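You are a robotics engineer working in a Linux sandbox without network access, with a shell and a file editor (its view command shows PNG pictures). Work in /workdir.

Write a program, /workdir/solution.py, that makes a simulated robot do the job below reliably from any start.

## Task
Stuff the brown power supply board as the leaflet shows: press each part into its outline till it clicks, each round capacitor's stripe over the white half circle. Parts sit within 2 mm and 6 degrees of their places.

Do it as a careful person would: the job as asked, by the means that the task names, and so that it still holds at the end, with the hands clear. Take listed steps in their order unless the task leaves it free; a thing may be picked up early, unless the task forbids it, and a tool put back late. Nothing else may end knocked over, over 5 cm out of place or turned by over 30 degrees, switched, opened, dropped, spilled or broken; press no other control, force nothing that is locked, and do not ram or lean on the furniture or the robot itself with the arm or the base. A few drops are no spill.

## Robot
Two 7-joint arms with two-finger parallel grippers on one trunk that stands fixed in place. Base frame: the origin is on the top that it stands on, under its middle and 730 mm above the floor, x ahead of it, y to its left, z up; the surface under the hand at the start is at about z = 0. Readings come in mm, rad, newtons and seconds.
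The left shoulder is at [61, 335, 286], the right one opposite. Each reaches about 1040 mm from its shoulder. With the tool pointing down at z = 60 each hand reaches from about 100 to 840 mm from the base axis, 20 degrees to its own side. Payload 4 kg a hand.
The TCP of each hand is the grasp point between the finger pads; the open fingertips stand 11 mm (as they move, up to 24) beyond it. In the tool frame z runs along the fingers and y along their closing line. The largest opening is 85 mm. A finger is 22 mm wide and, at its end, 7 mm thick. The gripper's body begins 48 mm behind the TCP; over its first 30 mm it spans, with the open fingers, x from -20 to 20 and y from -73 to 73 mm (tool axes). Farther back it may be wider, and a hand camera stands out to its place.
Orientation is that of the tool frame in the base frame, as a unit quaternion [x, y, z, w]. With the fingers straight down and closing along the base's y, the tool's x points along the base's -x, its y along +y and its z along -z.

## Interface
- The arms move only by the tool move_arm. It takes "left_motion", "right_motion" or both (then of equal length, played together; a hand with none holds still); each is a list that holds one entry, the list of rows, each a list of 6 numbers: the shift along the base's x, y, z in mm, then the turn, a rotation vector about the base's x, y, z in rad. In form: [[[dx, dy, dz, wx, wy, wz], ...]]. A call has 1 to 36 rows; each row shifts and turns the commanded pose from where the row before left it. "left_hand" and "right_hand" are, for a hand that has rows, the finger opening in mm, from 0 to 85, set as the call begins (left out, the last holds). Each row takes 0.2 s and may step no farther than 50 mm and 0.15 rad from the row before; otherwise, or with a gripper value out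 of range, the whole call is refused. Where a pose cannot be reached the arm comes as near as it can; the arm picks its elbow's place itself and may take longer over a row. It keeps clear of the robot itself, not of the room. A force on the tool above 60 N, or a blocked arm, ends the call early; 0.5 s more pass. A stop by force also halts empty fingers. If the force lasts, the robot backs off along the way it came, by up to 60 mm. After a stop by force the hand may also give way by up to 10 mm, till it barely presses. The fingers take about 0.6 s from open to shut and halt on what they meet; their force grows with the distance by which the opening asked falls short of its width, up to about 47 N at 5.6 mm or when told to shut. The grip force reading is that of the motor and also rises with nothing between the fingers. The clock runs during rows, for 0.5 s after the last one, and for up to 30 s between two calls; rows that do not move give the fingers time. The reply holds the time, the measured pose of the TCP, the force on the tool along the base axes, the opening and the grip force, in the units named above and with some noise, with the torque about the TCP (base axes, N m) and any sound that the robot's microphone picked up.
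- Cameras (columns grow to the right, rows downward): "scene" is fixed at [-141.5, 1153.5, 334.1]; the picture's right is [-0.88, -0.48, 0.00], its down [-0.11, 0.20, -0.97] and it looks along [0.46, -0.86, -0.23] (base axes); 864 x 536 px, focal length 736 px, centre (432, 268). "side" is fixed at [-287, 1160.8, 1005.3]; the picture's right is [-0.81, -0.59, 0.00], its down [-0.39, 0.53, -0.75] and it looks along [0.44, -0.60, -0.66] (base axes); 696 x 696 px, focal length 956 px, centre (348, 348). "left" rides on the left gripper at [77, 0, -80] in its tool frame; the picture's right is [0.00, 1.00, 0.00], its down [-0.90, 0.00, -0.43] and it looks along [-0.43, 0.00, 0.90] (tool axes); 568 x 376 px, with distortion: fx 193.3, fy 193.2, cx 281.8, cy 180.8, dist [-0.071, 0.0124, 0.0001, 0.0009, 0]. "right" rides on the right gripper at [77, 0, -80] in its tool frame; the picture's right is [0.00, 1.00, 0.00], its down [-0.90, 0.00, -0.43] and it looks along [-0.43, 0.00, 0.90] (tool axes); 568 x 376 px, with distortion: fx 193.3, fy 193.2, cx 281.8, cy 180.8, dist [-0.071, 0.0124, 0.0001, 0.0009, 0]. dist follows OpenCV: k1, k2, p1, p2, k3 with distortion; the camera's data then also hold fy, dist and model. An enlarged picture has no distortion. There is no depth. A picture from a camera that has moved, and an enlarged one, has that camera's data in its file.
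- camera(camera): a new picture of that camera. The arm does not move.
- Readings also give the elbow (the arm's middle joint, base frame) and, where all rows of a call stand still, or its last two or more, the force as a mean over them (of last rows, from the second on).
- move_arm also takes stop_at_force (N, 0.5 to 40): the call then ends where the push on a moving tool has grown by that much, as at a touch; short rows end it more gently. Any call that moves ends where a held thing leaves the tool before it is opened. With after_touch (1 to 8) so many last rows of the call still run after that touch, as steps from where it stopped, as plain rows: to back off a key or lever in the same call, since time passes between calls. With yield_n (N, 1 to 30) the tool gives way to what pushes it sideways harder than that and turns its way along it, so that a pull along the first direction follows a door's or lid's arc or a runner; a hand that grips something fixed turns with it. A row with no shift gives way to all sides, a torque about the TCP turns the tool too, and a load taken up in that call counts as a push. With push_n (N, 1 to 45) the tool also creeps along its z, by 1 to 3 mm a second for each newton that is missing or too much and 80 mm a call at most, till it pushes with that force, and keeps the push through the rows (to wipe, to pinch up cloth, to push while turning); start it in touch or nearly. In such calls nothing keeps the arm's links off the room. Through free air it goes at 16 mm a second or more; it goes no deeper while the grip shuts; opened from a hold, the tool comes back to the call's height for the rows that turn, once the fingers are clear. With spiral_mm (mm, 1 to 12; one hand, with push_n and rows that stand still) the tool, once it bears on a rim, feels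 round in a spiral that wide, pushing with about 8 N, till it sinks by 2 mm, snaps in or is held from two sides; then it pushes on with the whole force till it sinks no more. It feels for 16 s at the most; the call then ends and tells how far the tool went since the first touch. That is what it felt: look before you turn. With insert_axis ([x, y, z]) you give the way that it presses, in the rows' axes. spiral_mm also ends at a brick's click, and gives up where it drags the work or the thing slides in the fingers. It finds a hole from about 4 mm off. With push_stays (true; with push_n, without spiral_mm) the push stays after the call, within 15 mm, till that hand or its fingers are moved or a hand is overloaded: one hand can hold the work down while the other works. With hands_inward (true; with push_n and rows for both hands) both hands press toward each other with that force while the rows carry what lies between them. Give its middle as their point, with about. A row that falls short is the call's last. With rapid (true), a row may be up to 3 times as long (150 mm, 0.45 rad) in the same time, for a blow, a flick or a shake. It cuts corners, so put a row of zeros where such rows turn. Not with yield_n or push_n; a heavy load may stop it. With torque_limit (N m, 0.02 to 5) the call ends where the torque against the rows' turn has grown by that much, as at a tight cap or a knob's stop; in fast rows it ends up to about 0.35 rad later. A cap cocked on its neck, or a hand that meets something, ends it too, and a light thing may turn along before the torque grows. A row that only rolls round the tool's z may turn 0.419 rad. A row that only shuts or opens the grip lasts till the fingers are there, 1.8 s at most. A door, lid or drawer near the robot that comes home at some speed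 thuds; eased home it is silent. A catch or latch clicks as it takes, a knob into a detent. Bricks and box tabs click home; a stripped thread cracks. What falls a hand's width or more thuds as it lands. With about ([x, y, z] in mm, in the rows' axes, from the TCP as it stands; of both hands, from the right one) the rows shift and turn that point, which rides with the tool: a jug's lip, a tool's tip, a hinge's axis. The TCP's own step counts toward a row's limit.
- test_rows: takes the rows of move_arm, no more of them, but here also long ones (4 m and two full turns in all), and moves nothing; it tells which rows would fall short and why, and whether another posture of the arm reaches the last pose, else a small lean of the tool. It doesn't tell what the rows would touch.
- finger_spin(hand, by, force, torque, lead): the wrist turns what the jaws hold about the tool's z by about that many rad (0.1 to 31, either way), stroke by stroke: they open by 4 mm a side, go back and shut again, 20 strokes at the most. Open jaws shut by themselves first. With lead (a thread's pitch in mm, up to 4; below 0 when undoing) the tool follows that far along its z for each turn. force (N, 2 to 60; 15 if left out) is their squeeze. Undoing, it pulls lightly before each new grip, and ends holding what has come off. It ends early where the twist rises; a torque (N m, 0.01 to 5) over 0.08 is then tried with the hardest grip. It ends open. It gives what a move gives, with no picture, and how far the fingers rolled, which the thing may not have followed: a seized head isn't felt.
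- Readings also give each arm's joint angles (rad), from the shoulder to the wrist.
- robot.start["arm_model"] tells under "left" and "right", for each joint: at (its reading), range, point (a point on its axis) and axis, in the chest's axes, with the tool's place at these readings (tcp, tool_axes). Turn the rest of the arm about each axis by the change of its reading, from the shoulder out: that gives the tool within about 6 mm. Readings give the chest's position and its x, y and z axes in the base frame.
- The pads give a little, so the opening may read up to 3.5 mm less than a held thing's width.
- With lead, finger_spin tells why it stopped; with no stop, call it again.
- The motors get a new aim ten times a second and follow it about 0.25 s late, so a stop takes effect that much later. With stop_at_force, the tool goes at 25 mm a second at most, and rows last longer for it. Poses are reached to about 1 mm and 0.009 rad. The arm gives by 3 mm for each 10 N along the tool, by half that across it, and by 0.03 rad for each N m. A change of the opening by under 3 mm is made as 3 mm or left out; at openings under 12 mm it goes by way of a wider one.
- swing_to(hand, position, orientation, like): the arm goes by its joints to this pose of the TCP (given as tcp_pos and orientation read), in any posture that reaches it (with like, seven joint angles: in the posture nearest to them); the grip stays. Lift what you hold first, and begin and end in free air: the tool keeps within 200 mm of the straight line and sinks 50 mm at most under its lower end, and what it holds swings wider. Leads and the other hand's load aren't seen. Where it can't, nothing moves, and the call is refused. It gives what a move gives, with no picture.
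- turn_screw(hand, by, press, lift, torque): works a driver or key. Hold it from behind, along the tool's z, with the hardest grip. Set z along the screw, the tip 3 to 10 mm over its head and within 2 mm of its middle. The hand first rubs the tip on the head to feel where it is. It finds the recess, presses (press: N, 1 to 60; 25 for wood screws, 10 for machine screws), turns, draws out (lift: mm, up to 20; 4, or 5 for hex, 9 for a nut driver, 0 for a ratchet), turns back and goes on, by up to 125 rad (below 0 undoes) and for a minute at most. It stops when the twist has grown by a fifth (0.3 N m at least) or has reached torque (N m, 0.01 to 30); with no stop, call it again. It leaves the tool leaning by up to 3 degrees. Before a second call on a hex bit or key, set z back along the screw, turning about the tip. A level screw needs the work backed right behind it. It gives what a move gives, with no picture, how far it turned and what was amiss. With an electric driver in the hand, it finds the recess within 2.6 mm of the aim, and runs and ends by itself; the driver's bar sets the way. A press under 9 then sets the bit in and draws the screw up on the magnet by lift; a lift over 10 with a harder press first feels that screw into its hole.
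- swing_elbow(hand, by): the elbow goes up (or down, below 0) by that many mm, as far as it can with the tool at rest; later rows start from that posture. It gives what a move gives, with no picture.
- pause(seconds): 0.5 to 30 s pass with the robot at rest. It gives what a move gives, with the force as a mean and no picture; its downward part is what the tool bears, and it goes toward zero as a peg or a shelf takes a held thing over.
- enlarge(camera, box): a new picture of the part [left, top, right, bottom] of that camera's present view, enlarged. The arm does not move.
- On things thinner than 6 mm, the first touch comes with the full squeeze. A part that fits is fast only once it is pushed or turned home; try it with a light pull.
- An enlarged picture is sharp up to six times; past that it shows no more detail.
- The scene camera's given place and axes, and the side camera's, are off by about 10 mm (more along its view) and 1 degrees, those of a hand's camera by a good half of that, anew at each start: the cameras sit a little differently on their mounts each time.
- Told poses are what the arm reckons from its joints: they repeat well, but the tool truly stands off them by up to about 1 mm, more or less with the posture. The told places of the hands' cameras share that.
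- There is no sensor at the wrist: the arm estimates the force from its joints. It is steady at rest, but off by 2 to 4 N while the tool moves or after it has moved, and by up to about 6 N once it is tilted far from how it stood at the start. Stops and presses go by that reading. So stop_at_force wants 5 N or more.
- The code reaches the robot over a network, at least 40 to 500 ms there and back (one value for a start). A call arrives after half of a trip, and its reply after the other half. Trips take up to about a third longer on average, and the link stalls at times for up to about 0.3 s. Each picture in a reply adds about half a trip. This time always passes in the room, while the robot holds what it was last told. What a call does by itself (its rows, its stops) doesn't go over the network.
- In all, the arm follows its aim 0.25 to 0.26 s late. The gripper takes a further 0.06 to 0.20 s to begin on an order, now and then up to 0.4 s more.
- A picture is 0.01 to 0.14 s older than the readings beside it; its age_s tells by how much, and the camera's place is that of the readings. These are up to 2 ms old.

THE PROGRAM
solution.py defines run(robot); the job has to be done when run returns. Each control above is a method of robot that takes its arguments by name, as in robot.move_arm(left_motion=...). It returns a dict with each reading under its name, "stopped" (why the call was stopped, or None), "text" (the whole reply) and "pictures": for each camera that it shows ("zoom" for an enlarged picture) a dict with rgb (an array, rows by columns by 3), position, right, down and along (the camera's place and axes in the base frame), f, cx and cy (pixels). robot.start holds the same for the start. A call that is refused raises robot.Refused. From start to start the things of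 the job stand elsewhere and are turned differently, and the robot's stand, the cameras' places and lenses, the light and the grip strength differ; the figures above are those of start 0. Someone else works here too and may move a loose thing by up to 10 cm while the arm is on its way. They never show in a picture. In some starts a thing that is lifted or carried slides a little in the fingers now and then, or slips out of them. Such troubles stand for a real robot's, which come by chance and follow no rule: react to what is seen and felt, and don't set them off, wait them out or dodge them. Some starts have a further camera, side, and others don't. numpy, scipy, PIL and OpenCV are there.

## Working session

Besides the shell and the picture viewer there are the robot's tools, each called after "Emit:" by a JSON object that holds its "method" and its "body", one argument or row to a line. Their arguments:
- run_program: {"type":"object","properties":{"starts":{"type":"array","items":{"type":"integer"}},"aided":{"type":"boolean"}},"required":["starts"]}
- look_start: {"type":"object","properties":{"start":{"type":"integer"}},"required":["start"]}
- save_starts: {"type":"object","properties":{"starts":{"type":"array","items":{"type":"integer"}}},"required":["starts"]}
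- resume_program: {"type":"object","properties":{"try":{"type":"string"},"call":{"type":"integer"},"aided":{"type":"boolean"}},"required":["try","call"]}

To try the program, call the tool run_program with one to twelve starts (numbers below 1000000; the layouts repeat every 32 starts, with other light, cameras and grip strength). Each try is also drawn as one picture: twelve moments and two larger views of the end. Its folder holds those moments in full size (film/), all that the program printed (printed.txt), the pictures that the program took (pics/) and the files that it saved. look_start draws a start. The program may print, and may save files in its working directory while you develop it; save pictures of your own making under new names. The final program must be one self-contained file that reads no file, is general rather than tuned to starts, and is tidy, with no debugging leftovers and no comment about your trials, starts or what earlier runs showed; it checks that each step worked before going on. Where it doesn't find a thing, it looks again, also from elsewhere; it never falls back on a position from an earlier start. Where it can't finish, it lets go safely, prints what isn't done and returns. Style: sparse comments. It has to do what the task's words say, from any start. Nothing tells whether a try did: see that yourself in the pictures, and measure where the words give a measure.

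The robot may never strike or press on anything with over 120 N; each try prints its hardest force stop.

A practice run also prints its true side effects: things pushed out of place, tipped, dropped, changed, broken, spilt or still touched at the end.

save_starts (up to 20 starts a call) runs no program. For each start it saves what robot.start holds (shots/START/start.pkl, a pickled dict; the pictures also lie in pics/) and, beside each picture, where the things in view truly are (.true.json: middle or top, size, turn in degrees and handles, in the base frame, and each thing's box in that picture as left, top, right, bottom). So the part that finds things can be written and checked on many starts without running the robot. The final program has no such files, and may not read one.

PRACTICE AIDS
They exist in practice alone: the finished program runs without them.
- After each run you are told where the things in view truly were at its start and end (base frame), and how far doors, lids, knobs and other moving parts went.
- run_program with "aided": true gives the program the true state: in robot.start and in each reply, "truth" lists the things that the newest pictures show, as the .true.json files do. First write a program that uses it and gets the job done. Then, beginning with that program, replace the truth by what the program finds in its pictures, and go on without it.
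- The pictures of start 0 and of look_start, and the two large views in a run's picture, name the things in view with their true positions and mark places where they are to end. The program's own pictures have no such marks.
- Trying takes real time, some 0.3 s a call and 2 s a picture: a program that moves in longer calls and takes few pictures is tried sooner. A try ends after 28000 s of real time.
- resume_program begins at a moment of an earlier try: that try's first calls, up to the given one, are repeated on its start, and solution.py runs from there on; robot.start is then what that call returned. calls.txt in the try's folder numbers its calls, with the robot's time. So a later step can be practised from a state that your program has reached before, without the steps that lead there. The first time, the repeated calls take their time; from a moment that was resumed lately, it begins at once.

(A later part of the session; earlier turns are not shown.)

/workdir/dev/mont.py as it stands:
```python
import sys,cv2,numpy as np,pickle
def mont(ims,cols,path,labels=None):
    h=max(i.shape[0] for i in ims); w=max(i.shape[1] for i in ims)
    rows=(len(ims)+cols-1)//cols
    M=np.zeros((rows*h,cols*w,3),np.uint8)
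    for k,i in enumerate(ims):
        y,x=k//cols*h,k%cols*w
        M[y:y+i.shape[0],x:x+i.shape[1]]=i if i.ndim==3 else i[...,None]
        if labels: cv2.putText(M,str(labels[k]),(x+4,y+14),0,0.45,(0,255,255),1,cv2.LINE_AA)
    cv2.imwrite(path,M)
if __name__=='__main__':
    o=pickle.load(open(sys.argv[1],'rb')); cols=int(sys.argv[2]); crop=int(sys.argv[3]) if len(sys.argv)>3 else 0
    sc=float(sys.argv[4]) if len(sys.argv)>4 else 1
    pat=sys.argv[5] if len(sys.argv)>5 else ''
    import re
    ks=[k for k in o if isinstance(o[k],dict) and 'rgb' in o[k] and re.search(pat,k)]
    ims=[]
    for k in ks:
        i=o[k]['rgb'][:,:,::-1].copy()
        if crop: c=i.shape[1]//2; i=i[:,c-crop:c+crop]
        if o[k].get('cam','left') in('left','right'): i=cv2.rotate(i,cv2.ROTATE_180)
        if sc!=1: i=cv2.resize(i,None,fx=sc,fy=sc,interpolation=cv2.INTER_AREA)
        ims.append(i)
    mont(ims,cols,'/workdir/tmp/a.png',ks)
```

```bash
cd /workdir && cat src/e_board.py src/f_bench.py src/g_scout.py
```

```text
# The board, and the cameras' mounts as measured on its holes

BOARD_SIZE, BOARD_TOP = np.array([250, 170]), 30.3


def slant(bearings, tilts):
    """Directions that lean from straight down, in degrees."""
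    a, b = np.radians(grid(np.atleast_1d(bearings), np.atleast_1d(tilts))).T
    return np.stack([np.cos(a) * np.sin(b), np.sin(a) * np.sin(b), -np.cos(b)], 1)


def board_outline(view):
    xs, ys = np.arange(50, 700, 2.0), np.arange(-500, 900, 2.0)
    image, seen = view.flat(shift(z=BOARD_TOP), xs, ys)
    r, g, b = np.log(image + 8.0).transpose(2, 0, 1)
    mask = (seen & (r - g > 0.08) & (r - g < 0.65) & (g - b > 0.28)).astype('u1')
    mask = cv2.morphologyEx(mask, cv2.MORPH_CLOSE, np.ones((3, 3)))
    mask = cv2.drawContours(mask, cv2.findContours(mask, cv2.RETR_EXTERNAL, cv2.CHAIN_APPROX_SIMPLE)[0], -1, 1, -1)
    mask = cv2.morphologyEx(mask, cv2.MORPH_OPEN, cv2.getStructuringElement(cv2.MORPH_ELLIPSE, (29, 29)))
    for contour in cv2.findContours(mask, cv2.RETR_EXTERNAL, cv2.CHAIN_APPROX_SIMPLE)[0]:
        corners = cv2.boxPoints(cv2.minAreaRect(contour))[:, ::-1] * 2 + [xs[0], ys[0]]
        long, short = sorted(np.diff(corners[:3], axis=0), key=norm, reverse=True)
        if np.allclose([norm(long), norm(short)], BOARD_SIZE, rtol=0.13) and 4 * cv2.contourArea(contour) > 0.7 * BOARD_SIZE.prod():
            return aimed(Z, np.r_[short * np.sign(short[0]), 0], np.r_[corners.mean(0), BOARD_TOP])
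    return None


def dark_holes(view, board, step=0.25, half=8):
    """Where the picture shows dark dots in light rings, on the board's plane."""
    xs, ys = np.arange(-160, 160, step), np.arange(-120, 120, step)
    image, seen = view.flat(board, xs, ys)
    blue = image[..., 2].astype('f4')
    radius = norm(np.mgrid[-half:half + 1, -half:half + 1], axis=0) * step
    disc = radius < 1.8
    pattern = cv2.GaussianBlur((radius > 1.15).astype('f4'), (0, 0), 1.2)
    pattern, disc = (pattern - pattern[disc].mean()) * disc, (disc / disc.sum()).astype('f4')
    spread = np.sqrt(np.maximum(cv2.filter2D(blue ** 2, -1, disc) - cv2.filter2D(blue, -1, disc) ** 2, 0) + 20)
    match = cv2.filter2D(blue, -1, pattern / norm(pattern)) / spread * np.sqrt(disc.max())
    match *= cv2.erode(seen.astype('u1'), np.ones((21, 21)), borderValue=0)
    i, j = np.nonzero((match == cv2.dilate(match, np.ones((11, 11)))) & (match > 0.68))
    fine = [vertex(match[i - a, j - b], match[i, j], match[i + a, j + b]) for a, b in ((1, 0), (0, 1))]
    return np.c_[xs[i] + fine[0] * step, ys[j] + fine[1] * step]


def match_holes(view, board):
    """Pairs the board's holes with pixels."""
    dots = dark_holes(view, board)
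    best, guesses = (np.zeros((0, 3)), np.zeros((0, 2))), []
    if len(dots) < 8:
        return best
    for scale in np.arange(0.86, 1.15, 0.02):
        scaled = (dots - dots.mean(0)) * scale + dots.mean(0)
        shifts = (HOLES[:, None, :2] - scaled).reshape(-1, 2)
        shifts = shifts[norm(shifts, axis=1) < 45]
        votes = (norm(shifts[:, None] - shifts, axis=2) < 2.2).sum(1)
        guesses += [(votes[i], scaled + shifts[i]) for i in np.argsort(-votes)[:2]]
    for _, moved in sorted(guesses, key=lambda g: -g[0])[:6]:
        for tolerance in (2.4, 2.2, 1.8, 1.2, 0.8):
            gap = norm(moved[:, None] - HOLES[:, :2], axis=2)
            near, close = gap.argmin(1), gap.min(1) < tolerance
            if close.sum() < 8:
                break
            A = np.c_[dots, np.ones(len(dots))]
            moved = A @ np.linalg.lstsq(A[close], HOLES[near[close], :2], rcond=None)[0]
        if close.sum() >= max(8, len(best[0]) + 1):
            best = HOLES[near[close]], view.pixels(apply(board, np.c_[dots, np.zeros(len(dots))][close]))
    return best


def adjust(stations, board):
    """The mounts of the cameras and the pose of the board that best explain the holes seen."""
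    scale = np.r_[np.ones(3), np.full(3, 0.01)]
    start = frame(board[:3, :3], np.r_[board[:2, 3], BOARD_TOP])
    prior = np.r_[[12, 12, 12, 1.5, 1.5, 1.5] * 2, 30, 30, 0.4, 0.1, 0.1, 10, [0.3, 0.3, 0.3, 0.05, 0.05, 0.05] * len(stations)]

    def unpack(v):
        v = v.reshape(-1, 6) * scale
        return {h: nudged(MOUNT, v[i]) for i, h in enumerate(HANDS)}, nudged(start, v[2]), v[3:]

    def errors(v):
        mounts, board, offsets = unpack(v)
        out = [v / prior]
        for station, offset in zip(stations, offsets):
            for view, holes, pixels in station:
                view.pose = nudged(view.tool, offset) @ mounts[view.hand]
                miss = (view.pixels(apply(board, holes)) - pixels).ravel() / 0.35
                out.append(miss / (1 + miss ** 2 / 4) ** 0.25)
        return np.concatenate(out)

    result = least_squares(errors, np.zeros(len(prior)), max_nfev=12)
    debug('adjust', [sum(len(s[1]) for s in st) for st in stations], 'rms', np.sqrt(np.mean(result.fun[len(prior):] ** 2)) * 0.35, result.x[:18], np.abs(result.x[18:]).reshape(-1, 6).max(0))
    return unpack(result.x)[:2]


def find_board(rig):
    for hand, x, y in [('left', 340, 350), ('left', 340, 520), ('left', 340, 180), ('right', 340, 0), ('right', 340, -200)]:
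        rig.fingers(hand, 85, rest=1)
        rig.reach(hand, rig.viewpoints(hand, np.array([x, y, 0]), -Z, 430))
        board = board_outline(rig.picture(hand))
        if board is not None:
            return board
    raise Trouble('the board was not found')


def calibrate(rig, board):
    stations = []
    for hand in HANDS:
        rig.fingers(hand, 85, rest=1)
        patch = apply(board, grid([-115 if hand == 'left' else -30, 110], [-62, 62], [0]))
        poses = rig.viewpoints(hand, patch.mean(0), np.r_[[-Z], slant(range(0, 360, 45), [25, 42])], 260)
        poses = poses[poses[:, 2, 3] > 150]
        used, good = [], 0
        while good < 3:
            if len(used) > 7:
                raise Trouble(f'the {hand} camera does not make out the holes of the board')
            novelty = [np.minimum(norm(rotvec(poses[:, :3, :3] @ T[:3, :3].T), axis=1), 1.5)
                       + 2 * np.minimum(norm(poses[:, :3, 2] - T[:3, 2], axis=1), 0.6) for T in used]
            used.append(poses[rig.reach(hand, poses, -4 * np.min(novelty, 0) if used else 0)])
            rig.call('pause', seconds=0.5)
            views = rig.close_ups(hand, patch, zoom=4)
            if not stations:
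                board = max((board, board @ turn(Z, 180)), key=lambda B: sum(len(match_holes(v, B)[0]) for v in views))
            station = [(v, *match_holes(v, board)) for v in views]
            if sum(len(s[1]) for s in station) >= 14:
                stations.append([s for s in station if len(s[1])])
                good += 1
                if good != 2:
                    rig.mount, board = adjust(stations, board)
    return board


# The bench and what lies on it

AREA = np.array([(-425, 580), (-340, 415)])
FIXTURE = [Solid(125, 85, (24, BOARD_TOP)), Solid(131, 91, (18, 24))]
FIXTURE += [Solid(10, y, (0, z), shift(x)) for x in (-100, 100) for y, z in [(86, 18), (106, 3)]]
FIXTURE += [Solid(4.5, 4.5, (0, 5.5), shift(x, y), 4.5) for x in (-100, 100) for y in (-97, 97)]
PAD_TOP, LEAFLET, LEAN = 13.0, np.array([420, 0, 300]), 29
SURE = 0.6
# The kinds that a clue may stand for.
CLUES = {'blue': ['relay'], 'red': ['red'], 'green': ['green'], 'teal': ['teal'], 'yellow': ['yellow', 'large'], 'cream': ['long'],
         'brown': ['brown'], 'copper': ['choke'], 'dark': ['black', 'choke', 'teal'], 'any': ['sink', 'short', 'black', 'long']}


class Part:
    def __init__(self, kind, pose, score=1.0):
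        self.kind, self.pose, self.score = kind, pose, score
        self.middle = apply(pose, kind.middle)
        self.solids = [s.moved(pose) for s in kind.solids]
        self.moves, self.tried = 0, []

    def overlaps(self, other):
        return min(self.solids[0].distance(other.middle), other.solids[0].distance(self.middle)) < 2.5


def easel(foot, width, height):
    return [Solid(width / 2, (0, 20), (0, height), foot @ turn(X, -LEAN)), Solid(width / 2, (0, 0.66 * height), (0, 2), foot),
            Solid(width / 2 - 70, (0.35 * height, 0.66 * height), (0, 0.55 * height), foot)]


class Bench:
    """The fixed things round the board, the loose parts and the seated ones."""

    def __init__(self, board):
        self.board, self.plane = board, aimed(Z, board[:3, 1], np.r_[board[:2, 3], 0])
        self.table = Solid(3000, 3000, (-100, 0))
        self.fixture = [s.moved(shift(z=board[2, 3] - BOARD_TOP) @ self.plane) for s in FIXTURE]
        self.bounds = [Solid(3000, (AREA[1, 1] + 5, 900), (0, 2000), self.plane), Solid((AREA[0, 1], 3000), (-120, 900), (0, 170), self.plane)]
        self.bounds += easel(self.plane @ shift(AREA[0, 1] + 540, 185), 1000, 320)
        self.leaflet = easel(self.plane @ shift(0, 150), 3000, 330)
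        self.pads, self.loose, self.seated = [], [], []

    def fixed(self):
        return self.fixture + self.pads + self.leaflet + self.bounds

    def room(self):
        """What a travelling arm keeps clear of."""
        top = max([30] + [p.kind.high[2] for p in self.seated])
        return [Solid(3000, 3000, (-100, 42)), Solid(131, 91, (-30, top), self.board)] + self.leaflet + self.bounds

    def solids(self, without=()):
        return self.fixed() + [s for p in self.loose + self.seated if p not in without for s in p.solids]

    def ground(self, P):
        """The height of the table, pad or board under some points."""
        tops = self.fixture + self.pads
        return 200 - np.min([s.entry(P * [1, 1, 0] + 200 * Z, -Z * np.ones_like(P)) for s in tops + [self.table]], 0)

    def settled(self, part):
        """The part set down on what it nearly touches."""
        P = apply(part.pose, part.kind.hull)
        drop = (P[:, 2] - self.ground(P)).min()
        return Part(part.kind, shift(z=-drop * (abs(drop) < 1.6)) @ part.pose, part.score)

    def seat(self, slot):
        return self.board @ shift(*slot[1:])

    def find_pads(self, views):
        xs, ys = (np.arange(*span, 1.5) for span in AREA)
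        plane, votes = shift(z=PAD_TOP) @ self.plane, 0
        for view in views:
            image, seen = view.flat(plane, xs, ys)
            votes = votes + seen * (likeness('pink', *hues(image, view.white)) - 0.4)
        mask = cv2.morphologyEx((votes > 0).astype('u1'), cv2.MORPH_OPEN, np.ones((15, 15)))
        self.pads = []
        for contour in cv2.findContours(mask, cv2.RETR_EXTERNAL, cv2.CHAIN_APPROX_SIMPLE)[0]:
            corners = apply(plane, np.c_[cv2.boxPoints(cv2.minAreaRect(contour))[:, ::-1] * 1.5 + AREA[:, 0], np.zeros(4)])
            long, short = sorted(np.diff(corners[:3], axis=0), key=norm, reverse=True)
            if norm(short) > 80:
                pose, x, y = aimed(Z, long, corners.mean(0) * [1, 1, 0]), norm(short) / 2, norm(long) / 2
                self.pads += [Solid(x, y, (0, PAD_TOP), pose), Solid(x + 2.5, y + 2.5, (0, 6), pose)]
                debug('pad', apply(inv(self.plane), pose[:3, 3]), 2 * x, 2 * y, np.degrees(np.arccos(abs(unit(long)[0]))))

    def find_leaflet(self, views):
        """Places the leaflet behind the board where its outline is lighter inside than outside."""
        t = np.linspace(0.05, 0.95, 12)
        outline = np.vstack([grid([-0.5, 0.5], [0], t), grid(t - 0.5, [0], [0, 1])]) * LEAFLET
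        outward = np.vstack([grid([-1, 1], [0], 0 * t), grid(0 * t, [0], [-1, 1])])
        images = [np.log(cv2.GaussianBlur(v.rgb.mean(2, dtype='f4'), (0, 0), 0.8) + 20) for v in views]
        tries = grid(np.arange(-80, 220, 10), np.arange(150, 250, 10), np.arange(-12, 13, 3))
        for band in (14, 10, 7, 5, 4, 3):
            feet = self.plane @ frame(None, tries * [1, 1, 0]) @ turn(Z, tries[:, 2])
            rims = [apply(feet @ turn(X, -LEAN), outline + d * outward) for d in (-band, band)]
            total = 0
            for view, image in zip(views, images):
                inner, outer = (sample(image, view.pixels(rim)) for rim in rims)
                total = total + (np.clip(inner - outer, -0.25, 0.25) * (inner * outer > 0)).mean(1)
            best = np.argsort(-total)[:10]
            self.leaflet = easel(feet[best[0]], *LEAFLET[::2])
            last = tries[best[0]]
            tries = RANDOM.normal(tries[best].repeat(50, 0), np.multiply(band, [0.4, 0.4, 0.1]))
        debug('leaflet', last, total.max())

    def clues(self, view):
        """Places where a picture shows a part's colour, or anything at all ('any'): colour, strength and place."""
        eye, size = view.pose[:3, 3], np.array(view.rgb.shape[1::-1])
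        way = view.pose[:3, :3] @ np.r_[(size / 2 - view.centre) / view.f, 1]
        shrink = max(1, view.f * abs(way[2]) / eye[2] / 1.3)
        image = cv2.resize(view.rgb, None, fx=1 / shrink, fy=1 / shrink, interpolation=cv2.INTER_AREA)
        uv = (np.dstack(np.indices(image.shape[:2])[::-1]) + 0.5) * shrink - 0.5
        rays = np.dstack([(uv - view.centre) / view.f, np.ones(uv.shape[:2])]) @ view.pose[:3, :3].T
        few, sight = rays[::2, ::2].copy(), eye + np.outer(np.linspace(0, -eye[2] / way[2], 8), way)
        # Table, board, pads, their dark rims, the fixture's feet, and what hides the bench.
        groups = [[self.table], self.fixture[:1], self.pads[::2], self.fixture[1:2] + self.pads[1::2], self.fixture[2:],
                  view.solids + self.leaflet + self.bounds + [p.solids[0] for p in self.seated]]
        groups = [[s.entry(eye, few) for s in group if s.distance(sight).min() < 220] for group in groups]
        what = np.argmin([np.min(group + [np.full(few.shape[:2], 1e4)], 0) for group in groups], 0)
        what = cv2.resize(what.astype('u1'), image.shape[1::-1], interpolation=cv2.INTER_NEAREST)
        height = np.array([0, BOARD_TOP, PAD_TOP, 0, 0, 0])[what] + 11
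        P = eye + rays * (height - eye[2])[..., None] / np.minimum(rays[..., 2:], -1e-3)
        local = apply(inv(self.plane), P)[..., :2]
        what[((local < AREA[:, 0]) | (local > AREA[:, 1])).any(2)] = 5

        def within(*kinds, margin=5):
            return cv2.erode(np.isin(what, kinds).astype('u1'), np.ones((margin, margin)))

        hue, saturation, brightness = hues(image, view.white)
        around = cv2.medianBlur(brightness.astype('u1'), 101) + 5.0
        colours, log = (hue, saturation, 130 * brightness / around), cv2.GaussianBlur(np.log(brightness + 20), (0, 0), 0.7)
        edges = np.hypot(cv2.Sobel(log, -1, 1, 0), cv2.Sobel(log, -1, 0, 1)) / 8
        edges -= cv2.morphologyEx(edges, cv2.MORPH_OPEN, np.ones((5, 5)))
        maps = {key: likeness(key, *colours) * within(0, 1, 2, 3, 4) for key in CLUES if key not in ('any', 'dark')}
        maps['dark'] = likeness('dark', hue, saturation, 170 * brightness / around) * within(0, 1, 2, 4)
        maps['any'] = np.clip(edges / 0.015 - 0.7, 0, 1) * within(0, margin=7) + likeness('metal', *colours) * within(1, 2, margin=9) / 2
        found = []
        for key, evidence in maps.items():
            evidence = cv2.GaussianBlur(evidence.astype('f4'), (0, 0), 11 if key == 'any' else 7)
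            evidence = evidence - cv2.blur(evidence, (71, 71))
            peaks = (evidence == cv2.dilate(evidence, np.ones((17, 17)))) & (evidence > 0.04)
            if key in ('yellow', 'cream', 'brown', 'copper', 'any'):
                evidence[what == 1] *= 0.5
            found += [(key, strength, place) for strength, place in zip(evidence[peaks], P[peaks])]
        return found

    def chips(self, views, place, reach, scale, without=()):
        return [Chip(view, place, reach, scale, self.solids(without)) for view in views]

    def fit(self, views, kind, place, without=(), leaning=False):
        """The poses near a place that the pictures support best, the best first."""
        spread = 4 + 0.5 * kind.reach
        rough, fine = (self.chips(views, place, kind.reach + spread + 8, scale, without) for scale in (2, 4.5))
        place, steps = np.r_[place[:2], self.ground(place)], np.linspace(-spread, spread, 2 * int(spread / 2.5) + 1)
        if leaning:
            poses = frame(Rot.random(1500, RANDOM).as_matrix())
            poses = np.array([kind.rested(T, place * [1, 1, 0] + max(place[2] - 13, 0) * Z) for T in poses])
            shifts = grid(steps[::2], steps[::2], [0, 5, 10, 15])
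        else:
            poses = shift(*place) @ (turn(Z, np.arange(0, 360, 12))[:, None] @ kind.rests).reshape(-1, 4, 4)
            shifts = grid(steps, steps, [0])
        poses, scores = sweep(kind, rough, poses, shifts, 2.0 if leaning else 1.1)
        for count, angle, step in [(40, 10, 2), (16, 5, 1.2)][not leaning:]:
            seeds = distinct(kind, poses, scores, count, 4)
            turns = RANDOM.normal(0, np.radians(angle), (12, 6)) * [0, 0, 0, 1, 1, 1] * (np.arange(12) > 0)[:, None]
            poses = np.vstack([nudged(T, turns, kind.middle) for T in seeds])
            poses, scores = sweep(kind, rough, poses, step * grid(*[(-1, 0, 1)] * 3), 0.6 * step)
        poses = np.array([refine(kind, rough, T, (1.5, 1, 0.7)) for T in distinct(kind, poses, scores, 10, 3)])
        found, around = [], self.fixed() + [self.table]
        for _ in range(3):
            lead = found[0].score if found else -9
            for T in distinct(kind, poses, np.array([judge(kind, fine, T, 0.7) for T in poses]), 5, 1.5):
                T = refine(kind, fine, T, (1, 0.7, 0.5, 0.35, 0.3))
                gap = clearance(around, apply(T, kind.faces[:, :3])).min()
                found.append(Part(kind, T, judge(kind, fine, T) - 0.08 * max(-2 - gap, 0)))
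            found.sort(key=lambda p: -p.score)
            if found[0].score < lead + 0.02:
                break
            poses = found[0].pose @ np.vstack([kind.twins, frame(None, 5 * np.r_[np.eye(3), -np.eye(3)])])
        return found


# Finding the loose parts

SIGHTS = np.r_[[-Z], slant(range(0, 360, 30), [20, 38, 55])]
STRONG = {'blue': 0.2, 'red': 0.2, 'green': 0.2, 'teal': 0.2, 'yellow': 0.3, 'cream': 0.3, 'brown': 0.3, 'copper': 0.3,
          'dark': 0.35, 'any': 0.2}


class Scout:
    def __init__(self, rig, bench):
        self.rig, self.bench, self.barren = rig, bench, []

    def overview(self, place, hands=HANDS):
        """Enlarged pictures of the bench round a place."""
        rig, sights = self.rig, np.r_[[-Z], slant(range(0, 360, 45), [10, 20])]
        hand = self.stand(hands, place, sights, 400, 12 * np.hypot(*sights.T[:2]))
        around = aimed(-Z, (rig.pose(hand) @ rig.mount[hand])[:3, 1], place)
        return rig.close_ups(hand, apply(around, grid([-225, 225], [-170, 170], [0])), zoom=4)

    def stand(self, hands, place, sights, distance, costs):
        """Brings one of the hands' cameras to a line of sight, and tells which."""
        rig, options = self.rig, []
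        for hand in hands:
            Q, cost = rig.postures(hand, rig.viewpoints(hand, place, sights, distance), travel=0.7)
            cost = cost + np.repeat(costs, len(cost) // len(costs))
            options += [(cost[i], hand, Q[i]) for i in np.argsort(cost)[:2] if np.isfinite(cost[i])]
        for _, hand, q in sorted(options, key=lambda o: o[0]):
            try:
                rig.travel(hand, q)
            except Trouble as trouble:
                debug('stand', trouble)
                continue
            rig.call('pause', seconds=0.5)
            return hand
        raise Trouble('no camera gets a look at a place')

    def stations(self):
        x, y = self.bench.board[:2, 3]
        return [('right', (190, y - 240)), ('right', (x + 220, y - 260)), ('right', (x + 220, y - 500)), ('right', (190, y - 490)),
                ('left', (210, y - 20)), ('left', (x + 190, y)), ('left', (x + 220, y + 270)), ('left', (190, y + 270))]

    def first_survey(self):
        rig, bench, tiles, wide = self.rig, self.bench, [], []
        rig.room = bench.room()
        for hand, spot in self.stations():
            try:
                _TAG[0] = 'survey'
                tiles += self.overview(np.r_[spot, 0], [hand])
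                wide.append(rig.picture(hand))
            except Trouble as trouble:
                debug('survey', trouble)
                continue
        for hand in HANDS:
            mine = [v for v in tiles + wide if v.hand == hand]
            pixels = np.vstack([cv2.blur(v.rgb, (5, 5))[::8, ::8] for v in mine])
            _, saturation, brightness = hues(pixels, np.ones(3))
            grey = np.median(pixels[(saturation < 0.2) & (brightness > 70) & (brightness < 235)], 0)
            rig.white[hand] = grey / grey.mean()
            for view in mine:
                view.white = rig.white[hand]
        bench.find_pads(tiles)
        bench.find_leaflet(wide)
        rig.room = bench.room()
        return tiles

    def look(self, place, reach, wish, hands=HANDS, without=()):
        """A close picture of a place, along a free line of sight; wish rates each of the SIGHTS."""
        probes = place + 0.45 * reach * np.array([0 * Z, X, Y, -X, -Y])
        eyes = (place - 185 * SIGHTS)[:, None]
        near = [s for s in self.bench.solids(without) + FRAME_SOLIDS if 0 < s.distance(place) < 185]
        hidden = np.any([s.entry(eyes, unit(probes - eyes)) < 178 for s in near] + [np.zeros((len(SIGHTS), 5))], 0).mean(1)
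        costs = 12 * (hidden - wish)
        order = np.argsort(costs)
        for some, distance in [(order[:7], 185), (order[7:], 185), (order[:20], 250)]:
            try:
                hand = self.stand(hands, place, SIGHTS[some], distance, costs[some])
            except Trouble:
                continue
            return self.rig.close_ups(hand, place[None], zoom=min(6, 0.85 * distance / (reach + 10)))[0]
        raise Trouble('no camera gets a look at a part')

    def another_look(self, place, reach, views, part=None, **options):
        """A look from a new side, if a part is known rather toward its pins."""
        before = unit([place - v.pose[:3, 3] for v in views])
        wish = np.minimum(norm(SIGHTS[:, None] - before, axis=2).min(1), 0.75) * 1.5 - 0.5 * SIGHTS[:, 2]
        if part is not None:
            wish = wish + 0.8 * SIGHTS @ part.pose[:3, 2]
        return self.look(place, reach, wish, **options)

    def identify(self, views, keys, place):
        found = [self.bench.fit(views, KINDS[key], place) for key in keys]
        found = max(found, key=lambda f: f[0].score)
        if found[0].score < 0.4:
            found = max([found] + [self.bench.fit(views, KINDS[key], place, leaning=True) for key in keys], key=lambda f: f[0].score)
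        return found

    def inspect(self, keys, place):
        reach = max(KINDS[key].reach for key in keys) + 8
        views = [self.look(place, reach, -2 * SIGHTS[:, 2])]
        views.append(self.another_look(place, reach, views))
        part = self.identify(views, keys, place)[0]
        if part.score > 0.15:
            views.append(self.another_look(part.middle, reach, views, part))
            part = self.identify(views, keys, place)[0]
        debug('inspect', _TAG[0], keys, place, part.kind.label, round(part.score, 2), part.middle, part.pose[2, :3], round(self.rig.state['time']))
        return part

    def lacking(self):
        have = [p.kind for p in self.bench.loose + self.bench.seated]
        return [key for key in KINDS if have.count(KINDS[key]) < NEEDED[key]]

    def follow(self, tiles):
        """Inspects the clues in some pictures: the strong ones, and weak ones while a part is lacking."""
        bench = self.bench
        clues = [(strength / STRONG[key], key, place) for view in tiles for key, strength, place in bench.clues(view)]
        clues.sort(key=lambda c: (c[0] < 1, max(list(CLUES).index(c[1]), 6) * (c[0] >= 1), -c[0]))
        tried = []
        for n, (rank, key, place) in enumerate(clues):
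            if min([p.solids[0].distance(np.r_[place[:2], p.middle[2]]) for p in bench.loose + bench.seated] + [99]) < 7:
                continue
            if rank < 1 and not set(CLUES[key]) & set(self.lacking()) or rank < 0.5 or len(tried) > 32:
                continue
            if any(norm((place - p)[:2]) < 16 and k == key for k, p in tried):
                continue
            tried.append((key, place))
            _TAG[0] = 'clue %d %s %.2f %.1f %.1f %.1f' % (n, key, rank, *place)
            try:
                part = self.inspect(CLUES[key], place)
            except Trouble as trouble:
                debug('follow', trouble)
                continue
            if part.score > SURE:
                rivals = [p for p in bench.loose if p.overlaps(part)]
                if all(p.score < part.score for p in rivals):
                    bench.loose = [p for p in bench.loose if p not in rivals] + [part]
```

```bash
cd /workdir && cat src/h_holds.py dev/v.py tmp/p.py
```

```text
# Choosing how to hold a part

COARSE, FINE = (np.vstack([s.points(step * (1 + i)) for i, s in enumerate(finger_solids(0)[:4:2])]) - fingertip(0) * Z
                for step in (11, 2.5))
FLIPS = turn(Z, [0, 180])


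class Hold:
    """The pose of a tool in the frame of a part, the part's width there, and the gap beside each finger as it comes."""

    def __init__(self, pose, width, cost, gap=4.0, **more):
        self.pose, self.width, self.cost, self.gap, self.opening = pose, width, cost, gap, width + 2 * gap
        self.__dict__.update(more)

    def gaps(self, solids, part_pose=np.eye(4)):
        """How far the fingers and the rest of the hand keep from some solids."""
        body = np.vstack([s.points(8 if i < 4 else 16) for i, s in enumerate(hand_solids(self.opening)[4:])])
        return [clearance(solids, apply(part_pose @ self.pose, P), 12).min() for P in (finger_cloud(FINE, self.width, self.gap), body)]


def finger_cloud(points, width, gap):
    width = np.asarray(width)[..., None, None]
    P = points + Y * (width / 2 + gap * (points[:, 1:2] > 3)) + Z * fingertip(width)
    return np.concatenate([P, P * [1, -1, 1]], -2)


def risk(gap, usual):
    return np.where(gap > 0.35 * usual, (usual / np.clip(gap, 0.1, 3 * usual)) ** 2, np.inf)


def holds(kind, R, sway=99):
    """The holds with the tool turned by R: their poses, widths, costs for how little the pads bear on, and where they bear."""
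    hull = kind.hull @ R
    low, high = hull.min(0), hull.max(0)
    tips = np.c_[kind.pins, np.full(len(kind.pins), 0.3 - PIN)] @ R * [1, 0, 1]
    cells = np.vstack([grid(np.arange(low[0] + 0.4, high[0]), [0], np.arange(low[2] + 0.4, high[2])), tips])
    enter, leave = np.array([piece.span(cells @ R.T, R[:, 1]) for piece in kind.pieces]).transpose(1, 0, 2)
    sides = np.array([np.where(leave > enter, side, -99).max(0) for side in (leave, -enter)], 'f4')
    cells, sides = cells[sides[0] > -99][:, ::2].astype('f4'), sides[:, sides[0] > -99]
    sway = int(min(sway, (high[0] - low[0]) / 2 + 7))
    spots = grid(kind.middle @ R[:, 0] + np.arange(-sway, sway + 1), np.arange(low[2] + 3, min(high[2] + 3, low[2] + 34))).astype('f4')
    bite = np.minimum(11 - np.abs(cells[:, 0] - spots[:, :1]), spots[:, 1:] - cells[:, 1])
    faces, middles, spreads, bites = [], [], [], []
    for side in sides:
        faces.append(np.where(bite > -1, side, -99).max(1))
        touch = ((bite > 1) & (side > faces[-1][:, None] - 0.35)).astype('f4')
        bites.append((touch * bite).max(1))
        touch /= touch.sum(1, keepdims=True) + 1e-6
        middles.append(touch @ cells)
        spreads.append(np.sqrt(np.maximum(touch @ (cells ** 2).sum(1) - (middles[-1] ** 2).sum(1), 0)))
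    askew = np.maximum(norm(middles[0] - middles[1], axis=1) - np.ptp(spreads, axis=0), 0)
    cost = (3 / np.clip(np.min(bites, 0), 0.1, 10)) ** 2 + (1.6 / (np.mean(spreads, 0) + 0.3)) ** 2 + np.minimum(askew / 2.5, 1.7) ** 2
    good = cost < 8
    width, centre = (faces[0] + faces[1])[good], (faces[0] - faces[1])[good] / 2
    poses = frame(R, np.c_[spots[good, 0], centre, spots[good, 1] - fingertip(width)] @ R.T)
    return poses, width, cost[good], np.insert(np.mean(middles, 0)[good], 1, centre, 1) @ R.T


def pick_turns(part):
    """Turns of the tool in the frame of a lying part, each with a cost; the dear ones grip it askew."""
    kind, down = part.kind, -part.pose[2, :3]
    closings = [(X, 0), (Y, 0), (Z, 2)]
    if kind.round:
        level = unit(np.cross(Z, down + 1e-6 * Y))
        closings = [(turn(Z, a)[:3, :3] @ level, 0) for a in range(0, 180, 15)] + closings[2:]
    closings += [(c @ part.pose[:3, :3], 5) for c in slant(range(0, 180, 12), 90)]
    found = []
    for closing, cost in closings:
        square = [a for a in np.r_[np.eye(3), -np.eye(3)] if abs(a @ closing) < 1e-3 and a @ down > 0.57]
        steep = turn(closing, [0, 15, -15, 30, -30, 45, -45])[:, :3, :3] @ unit(down - closing * (down @ closing))
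        for way in square + [a for a in steep if a @ down > 0.57 and all(a @ b < 0.995 for b in square)]:
            found.append((cost + 3 * (1 - way @ down) + 0.15 * (np.abs(way).max() < 0.999), aimed(way, closing)[:3, :3]))
    return sorted(found, key=lambda f: f[0])


class Planner:
    def __init__(self, rig, bench):
        self.rig, self.bench = rig, bench

    def entries(self, hand, goals, way=None, backs=(70, 100, 135), beyond=3):
        """For each goal of the tool, a posture to come from along the tool or another way, and its cost."""
        rig, goals = self.rig, np.reshape(goals, (-1, 1, 4, 4))
        way = goals[..., :3, 2] if way is None else way
        Q, cost = rig.postures(hand, frame(None, -np.array(backs)[:, None] * way) @ goals, travel=0.2)
        Q, cost = Q.reshape(len(goals), -1, 7), cost.reshape(len(goals), -1) + np.arange(len(backs))
        Q, cost = Q[np.arange(len(Q)), cost.argmin(1)], cost.min(1)
        some = np.isfinite(cost)
        if some.any():
            ends, ok = rig.chain[hand].solve((frame(None, beyond * way) @ goals)[some], Q[some], rounds=12)
            ok &= (np.abs(ends - Q[some]).max(1) < 0.9) & (rig.gaps(hand, ends, at_work=True) > 5)
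            cost[some] += np.where(ok, 8 * np.maximum(0.8 - ends[:, 3], 0), np.inf)
        return Q, cost

    def last_holds(self, kind, seat):
        """Holds from above with which a hand can press a part home, the cheapest first. Near its base an arm has to lean the tool."""
        around = [s for p in self.bench.seated for s in p.solids] + [self.bench.fixture[0].moved(shift(z=1.5))]
        leans, found = np.array([0, 9, -9, 17, -17, 25, -25]), []
        turns = (turn(Z, range(0, 360, 30 if kind.round else 90)) @ turn(X, 180))[:, None] @ turn(Y, leans)
        for hand in HANDS:
            efforts = self.entries(hand, seat @ shift(z=kind.high[2] / 2) @ turns @ shift(z=-23), -Z, (100, 140), 14)[1]
            for options, costs in zip(turns, 0.06 * efforts.reshape(len(turns), -1) + (leans / 22) ** 2):
                if np.isinf(costs.min()):
                    continue
                poses, widths, cost, bearing = holds(kind, options[costs.argmin(), :3, :3], sway=7)
                gap = clearance(around, apply(seat @ poses, finger_cloud(COARSE, widths, 2.5)), 12).min(1)
                cost = cost + costs.min() + risk(gap, 2.2) + (norm(bearing[:, :2] - kind.middle[:2], axis=1) / 4) ** 2
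                cost = cost + (((kind.middle - poses[:, :3, 3]) * poses[:, :3, 0]).sum(1) / 14) ** 2
                height = (poses[:, :3, 3] * poses[:, :3, 2]).sum(1) + fingertip(widths)
                height = height / poses[:, 2, 2]
                best = {round(height[i]): i for i in np.argsort(-cost) if np.isfinite(cost[i])}
                found += [Hold(flip @ poses[i], widths[i], cost[i], hand=hand, seat=seat @ flip, height=height[i])
                          for i in best.values() for flip in FLIPS[:2 - kind.keyed]]
        return sorted(found, key=lambda h: h.cost)

    def takings(self, first, lasts):
        """The best of the last holds that keep clear of the giving hand's hold, each with its cost and the postures to meet in."""
        giver = [s.moved(first.pose) for opening in (first.width, first.width + 9) for s in hand_solids(opening)]
        lasts, found = [h for h in lasts if h.hand != first.hand], []
        if lasts:
            poses, widths, cost = (np.array([getattr(h, key) for h in lasts]) for key in ('pose', 'width', 'cost'))
            cost = cost + risk(clearance(giver[:6], apply(poses, finger_cloud(COARSE, widths, 4)), 12).min(1), 1.0)
            for i in np.argsort(cost)[:min(12, np.isfinite(cost).sum())]:
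                fingers, body = lasts[i].gaps(giver)
                found.append((lasts[i].cost + risk(fingers, 1.0) + risk(body, 4), lasts[i]))
        return sorted([f for f in found if np.isfinite(f[0])], key=lambda f: f[0])

    def meeting(self, first, last):
        """Where one hand can offer a part to the other one: the giver's posture, or None."""
        rig, side = self.rig, 1 if last.hand == 'right' else -1
        ways = slant(side * np.array([50, 90, 130]), [25, 45, 65, 90])
        turns = (aimed(ways, X + 0.1 * Z)[:, None] @ turn(Z, range(0, 360, 20)) @ frame(last.pose[:3, :3].T)).reshape(-1, 4, 4)
        giving, taking = turns[:, :3, :3] @ first.pose[:3, 2], turns[:, :3, :3] @ last.pose[:3, 2]
        cost = 2 * norm(unit(taking - giving) - side * Y, axis=1) + 2 * np.maximum(giving[:, 2] + 0.5, 0)
        turns, cost = turns[np.argsort(cost)[:30]], np.sort(cost)[:30]
        for place in [(320, -10, 165), (340, 0, 240), (400, -60, 300)]:
            poses = shift(*place) @ turns
            giver, giving = rig.postures(first.hand, poses @ first.pose, margin=18, travel=0.2)
            taker, taking = self.entries(last.hand, poses @ last.pose, backs=(75,))
            for i in np.argsort(cost + giving + taking)[:6]:
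                if np.isfinite(giving[i] + taking[i]) and rig.gaps(last.hand, taker[i], giver[i])[0] > 3:
                    return giver[i]
        return None

    def way_out(self, part, hold):
        """A direction in which a gripped part comes free, and its cost."""
        around = self.bench.solids([part])
        P = apply(part.pose, np.vstack([part.kind.faces[::3, :3], apply(hold.pose, finger_cloud(COARSE, hold.width, 0))]))
        ways = np.r_[[Z, -(part.pose @ hold.pose)[:3, 2]], -slant(range(0, 360, 30), [25, 55, 85])]
        legs = np.array([(3, 0), (7, 0), (12, 0), (18, 0), (25, 0), (25, 8), (25, 18), (25, 30)])
        before = np.minimum(clearance(around, P, 3), 1.0)
        moved = P + (legs[:, :1] * ways[:, None] + legs[:, 1:] * Z)[:, :, None]
        scrape = np.maximum(before - clearance(around, moved, 3), 0).max((1, 2))
        cost = np.maximum(scrape - 0.5, 0) + 0.5 * (1 - ways[:, 2])
        return ways[cost.argmin()], cost.min()

    def picks(self, part, lasts, R, base):
        """The most promising picks with one turn of the tool."""
        bench, found = self.bench, []
        poses, widths, cost, _ = holds(part.kind, R)
        above = apply(part.pose @ poses, finger_cloud(COARSE[COARSE[:, 2] > -1], widths, 2))[..., 2].min(1) > 0.5
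        poses, widths, cost = poses[above], widths[above], cost[above]
        around, gaps = bench.solids([part]) + [bench.table.moved(shift(z=-1))], np.array([4.5, 2.5, 1.3])
        room = np.array([risk(clearance(around, apply(part.pose @ poses, finger_cloud(COARSE, widths, g)), 5).min(1), 1.4) for g in gaps])
        choice = (room + (1.3 / gaps[:, None]) ** 2).argmin(0)
        room = room[choice, np.arange(len(poses))]
        cost = cost + base + room + (1.3 / gaps[choice]) ** 2
        if not np.isfinite(cost).any():
            return found
        top = apply(poses, finger_cloud(COARSE[COARSE[:, 2] > -15], widths, 0))[..., 2].max(1)
        for hand in HANDS:
            onward = {'move': 0 * top + 3.5 + 3 * part.moves}
            if base < 2:
                onward['give'] = np.min([h.cost + risk(h.height - top, 1.0) for h in lasts if h.hand != hand] + [top + np.inf], 0)
            for flip, effort in zip(FLIPS, self.entries(hand, part.pose @ poses[cost.argmin()] @ FLIPS)[1]):
                for aim, more in onward.items():
                    total = cost + more + 0.06 * effort
                    best = np.argsort(total)[:np.isfinite(total).sum()]
                    best = best[np.sort(np.unique(top[best].round(), return_index=True)[1])][:3]
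                    found += [Hold(poses[i] @ flip, widths[i], total[i], gaps[choice[i]], hand=hand, aim=aim, room=room[i], onward=more[i])
                              for i in best]
        return found

    def complete(self, part, pick, lasts, limit):
        """Checks a pick closely and adds what that shows to its cost, as long as this keeps under a limit."""
        goal = part.pose @ pick.pose
        fingers, body = pick.gaps(self.bench.solids([part]) + [self.bench.table.moved(shift(z=-1))], part.pose)
        pick.cost += risk(fingers, 1.4) - pick.room + risk(body, 3)
        pick.cost += sum(4 for hand, T in part.tried if hand == pick.hand and max(apart(T, goal)) < 12)
        if pick.cost < limit:
            (pick.entry,), (effort,) = self.entries(pick.hand, goal)
            pick.out, scrape = self.way_out(part, pick)
            pick.cost += scrape + 0.01 * effort
        if pick.cost < limit and pick.aim == 'give':
            rest, pick.cost = pick.cost - pick.onward, np.inf
            for cost, last in self.takings(pick, lasts)[:4]:
                if rest + cost < limit and self.meeting(pick, last) is not None:
                    pick.cost = rest + cost
                    break

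    def plan(self, part, lasts):
        """The best way to pick a part up: to seat it, to give it to the other hand or to move it. None if there is none."""
        best, limit, turns = None, 40, pick_turns(part)
        found = [Hold(h.pose, h.width, h.cost, gap, hand=h.hand, aim='seat', room=-(1.3 / gap) ** 2, seat=h.seat)
                 for h in lasts if part.pose[2, :3] @ h.pose[:3, 2] < -0.7 for gap in (4.5, 2.5)]
        for low, high, enough in [(0, 0.1, 3.2), (0.1, 4.9, 8), (4.9, 99, 99)]:
            found += [p for base, R in turns if low <= base + 1e-6 < high for p in self.picks(part, lasts, R, base)]
            for pick in sorted(found, key=lambda p: p.cost)[:250]:
                if pick.cost < limit:
                    self.complete(part, pick, lasts, limit)
                if pick.cost < limit:
                    best, limit = pick, pick.cost - 0.15
            found = []
            if best and best.cost < enough + 1.5 * (best.aim == 'move'):
                break
        return best
import sys,os,glob,pickle,time
_src=''.join(open(f).read() for f in sorted(glob.glob('/workdir/src/[a-z]_*.py')))
open('/tmp/_all.py','w').write(_src)
exec(compile(_src,'/tmp/_all.py','exec'))
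sys.path.insert(0,'/workdir/dev')
from mont import mont
np.set_printoptions(suppress=True,precision=2,linewidth=200)
def debug(*a): print(*a)
def record(*a): pass
def load(run):
    vs=[]
    with open(f'/workdir/runs/{run}/views.pkl','rb') as f:
        while True:
            try: d=pickle.load(f)
            except EOFError: break
            v=View.__new__(View); v.__dict__.update(d); vs.append(v)
            if 'raw' in d: v.solids=[Solid(*h,p,r) for h,p,r in d['raw']]
            if 'balls' in d:
                v.solids=[x.moved(v.tool) for x in hand_solids(v.opening)]+FRAME_SOLIDS
                for (P,r),h in zip(v.balls,HANDS):
                    P=P[0]; v.solids+=[Solid(r, r, (-r, norm(P[b] - P[a]) + r), aimed(P[b] - P[a], X + 0.3 * Y, P[a])) for a, b, r in [(0, 7, 52), (7, 13, 46)]+[(13,17,60)]*(h!=v.hand)]
    return vs
def cal(run): return pickle.load(open(f'/workdir/runs/{run}/cal.pkl','rb'))
def upright(v,size=376,gamma=.7):
    d=v.pixels(v.pose[:3,3]+v.pose[:3,:3]@np.r_[(np.array([284,188])-v.centre)/v.f,1]*170+[[0,0,0],[0,0,10]]); d=d[1]-d[0]
    a=np.degrees(np.arctan2(d[0],-d[1])) if norm(d)>8 else 0
    M=cv2.getRotationMatrix2D((284,188),a,size/376); M[0,2]-=284-size/2; M[1,2]-=188-size/2
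    return M
def draw(v,shape,T,size=376,gamma=.7,zoom=1,col=(0,0,255),center=None):
    P=apply(T,shape.middle) if center is None else center
    eye=v.pose[:3,3]; far=norm(P-eye); sc=size/(2*shape.reach+10)*zoom
    C=View(None,sc*far,(size/2,size/2),aimed(P-eye,-Z+0.05*v.pose[:3,1],eye))
    st=(np.arange(size)-size/2)/C.f; rays=grid(st,st,[1])[:,[1,0,2]].reshape(size,size,3)@C.pose[:3,:3].T
    im=cv2.remap(v.rgb,v.pixels(eye+rays).astype('f4'),None,cv2.INTER_CUBIC); im=np.ascontiguousarray((255*(im[...,::-1]/255)**gamma).astype('u1'))
    e=shape.aspect((eye-P)@T[:3,:3],30)[1]
    for p in C.pixels(apply(T,e[:,:3])): cv2.circle(im,(int(p[0]*16),int(p[1]*16)),12,col,-1,cv2.LINE_AA,4)
    return im
def lying(kind,c,yaw,tilt=90):
    R=turn(Z,yaw-90*kind.round)@turn(X,tilt)@(turn(Z,90) if kind.round else np.eye(4))
    return shift(*c)@R@shift(*-(kind.middle-[0,0,2]))
def crop(v,P,reach,size=300,gamma=.7):
    eye=v.pose[:3,3]; far=norm(P-eye); sc=size/(2*reach)
    C=View(None,sc*far,(size/2,size/2),aimed(P-eye,-Z+0.05*v.pose[:3,1],eye))
    st=(np.arange(size)-size/2)/C.f; rays=grid(st,st,[1])[:,[1,0,2]].reshape(size,size,3)@C.pose[:3,:3].T
    im=cv2.remap(v.rgb,v.pixels(eye+rays).astype('f4'),None,cv2.INTER_CUBIC); return np.ascontiguousarray((255*(im[...,::-1]/255)**gamma).astype('u1'))
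def mosaic(vs,plane,xs,ys,gamma=.7):
    G=apply(plane,grid(xs,ys,[0])).reshape(len(xs),len(ys),3)
    out=np.zeros(G.shape,'u1'); best=np.full(G.shape[:2],1e9)
    for v in vs:
        im,seen=v.flat(plane,xs,ys)
        eye=v.pose[:3,3]; d=norm(G[...,:2]-eye[:2],axis=2)
        s=G[::4,::4]; hid=np.zeros(s.shape[:2],bool)
        for so in [x.moved(v.tool,3) for x in hand_solids(v.opening)[:8]]+FRAME_SOLIDS: hid|=so.entry(eye,s-eye)<1
        hid=cv2.resize(hid.astype('u1'),G.shape[1::-1],interpolation=0)
        d=d+1000.*hid+(2000 if v.f<300 else 0)
        m=seen&(d<best); out[m]=im[m]; best[m]=d[m]
    return np.ascontiguousarray((255*(out[::-1,::-1,::-1]/255)**gamma).astype('u1'))
def wire(v,solids,gamma=.55,cols=[(0,0,255),(0,255,0),(255,0,0),(255,0,255),(0,200,255)],im=None):
    if im is None: im=np.ascontiguousarray((255*(v.rgb[...,::-1]/255)**gamma).astype('u1'))
    for k,s in enumerate(solids):
        C=grid(*[(-h,h) for h in s.half])
        for i in range(8):
            for b in (1,2,4):
                if not i&b:
                    L=np.linspace(C[i],C[i|b],max(2,int(norm(C[i]-C[i|b])/(900/v.f)))); W=apply(s.pose,L); W=W[(W-v.pose[:3,3])@v.pose[:3,2]>20]
                    for p in v.pixels(W):
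                        if abs(p).max()<2000: cv2.circle(im,(int(p[0]*16),int(p[1]*16)),10,cols[k%len(cols)],-1,cv2.LINE_AA,4)
    return im

import json
def truth(s):
    out={}
    for f in glob.glob(f'/workdir/shots/{s}/pics/*.true.json'):
        for t in json.load(open(f))['things']: out[(t['name'],tuple(t['centre']))]=t
    names={k.name:key for key,k in KINDS.items()}
    return [(names[t['name']],t) for t in out.values() if t['name'] in names]
def whiten(vs):
    for h in HANDS:
        mine=[v for v in vs if v.hand==h]
        px=np.vstack([cv2.blur(v.rgb,(5,5))[::8,::8] for v in mine]); hu,sa,br=hues(px,np.ones(3)); w=np.median(px[(sa<0.2)&(br>70)&(br<235)],0)
        for v in mine: v.white=w/w.mean()
def surveyed(s,run='017'):
    r='%s_start%d'%(run,s); vs=[v for v in load(r) if v.tag.startswith('survey')]; whiten(vs)
    b=Bench(cal(r)['board']); tiles=[v for v in vs if v.f>300]
    b.find_pads(tiles); b.find_leaflet([v for v in vs if v.f<300]); return b,tiles,vs
def censused(s,run='020'):
    r='%s_start%d'%(run,s); L=load(r); vs=[v for v in L if v.tag=='survey']; whiten(vs)
    global debug; d=debug; debug=lambda *a:0
    b=Bench(cal(r)['board']); tiles=[v for v in vs if v.f>300]
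    b.find_pads(tiles); b.find_leaflet([v for v in vs if v.f<300]); debug=d
    G={}
    for v in L:
        if v.tag.startswith('clue'): G.setdefault(v.tag,[]).append(v)
    loose=[Part(KINDS[k],T,sc) for k,T,sc in pickle.load(open(f'/workdir/runs/{r}/loose.pkl','rb'))]
    return b,tiles,[(t.split()[2],float(t.split()[3]),np.array(t.split()[4:],float),V) for t,V in G.items()],loose
STARTS=[0,2,4,5,6,7,8,9,11,12]
def allcases(starts=None,name='cases'):
    C=pickle.load(open(f'/workdir/tmp/{name}.pkl','rb'))
    for s in starts or STARTS:
        d,G=pickle.load(open(f'/workdir/tmp/case{s}.pkl','rb')); b=Bench.__new__(Bench); b.__dict__.update(d)
        for c,g in zip([c for c in C if c['s']==s],G): yield c,b,g[3]
class FakeRobot:
    def __init__(self,s): self.start=pickle.load(open(f'/workdir/shots/{s}/start.pkl','rb'))
def planning(s,run='020'):
    d,G=pickle.load(open(f'/workdir/tmp/case{s}.pkl','rb')); b=Bench.__new__(Bench); b.__dict__.update(d)
    b.loose=[b.settled(Part(KINDS[k],T,sc)) for k,T,sc in pickle.load(open(f'/workdir/runs/{run}_start{s}/loose.pkl','rb'))]
    rig=Rig(FakeRobot(s)); rig.room=b.room(); return rig,b,Planner(rig,b)
exec(open('/workdir/dev/v.py').read())
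for s in map(int,sys.argv[1:]):
    rig,b,pl=planning(s)
    for slot in SLOTS:
        k=KINDS[slot[0]]; seat=b.seat(slot); t=time.process_time(); rig.room=b.room()
        lasts=pl.last_holds(k,seat); t1=time.process_time()-t
        ps=[p for p in b.loose if p.kind is k]
        if ps:
            p=ps[0]; k0=pl.plan(p,lasts); b.loose.remove(p)
            msg='NONE'
            if k0:
                W=p.pose@k0.pose; msg='%s %s cost %.1f w %.0f gap %.1f tilt %.0f close %s tip %s %s'%(k0.hand,k0.aim,k0.cost,k0.width,k0.gap,np.degrees(np.arccos(-W[2,2])),'XYZ'[np.abs(k0.pose[:3,1]).argmax()]+'?'*int(np.abs(k0.pose[:3,1]).max()<.999 and not k.round),apply(k0.pose,fingertip(k0.width)*Z).round(0),k0.out.round(1) if k0.out[2]<.99 else '')
                if k0.aim=='give':
                    c,l=pl.takings(k0,lasts)[0]; msg+=' | last %.1f w %.0f h %.0f lean %.0f'%(c,l.width,l.height,np.degrees(np.arccos(-l.pose[2,2])))
            print(s,slot[0],p.middle.round(0),msg,'best last %s'%[round(min([float(h.cost) for h in lasts if h.hand==hh]+[99]),1) for hh in HANDS],'%.1f+%.1fs'%(t1,time.process_time()-t-t1),flush=True)
        b.seated.append(Part(k,seat))
```

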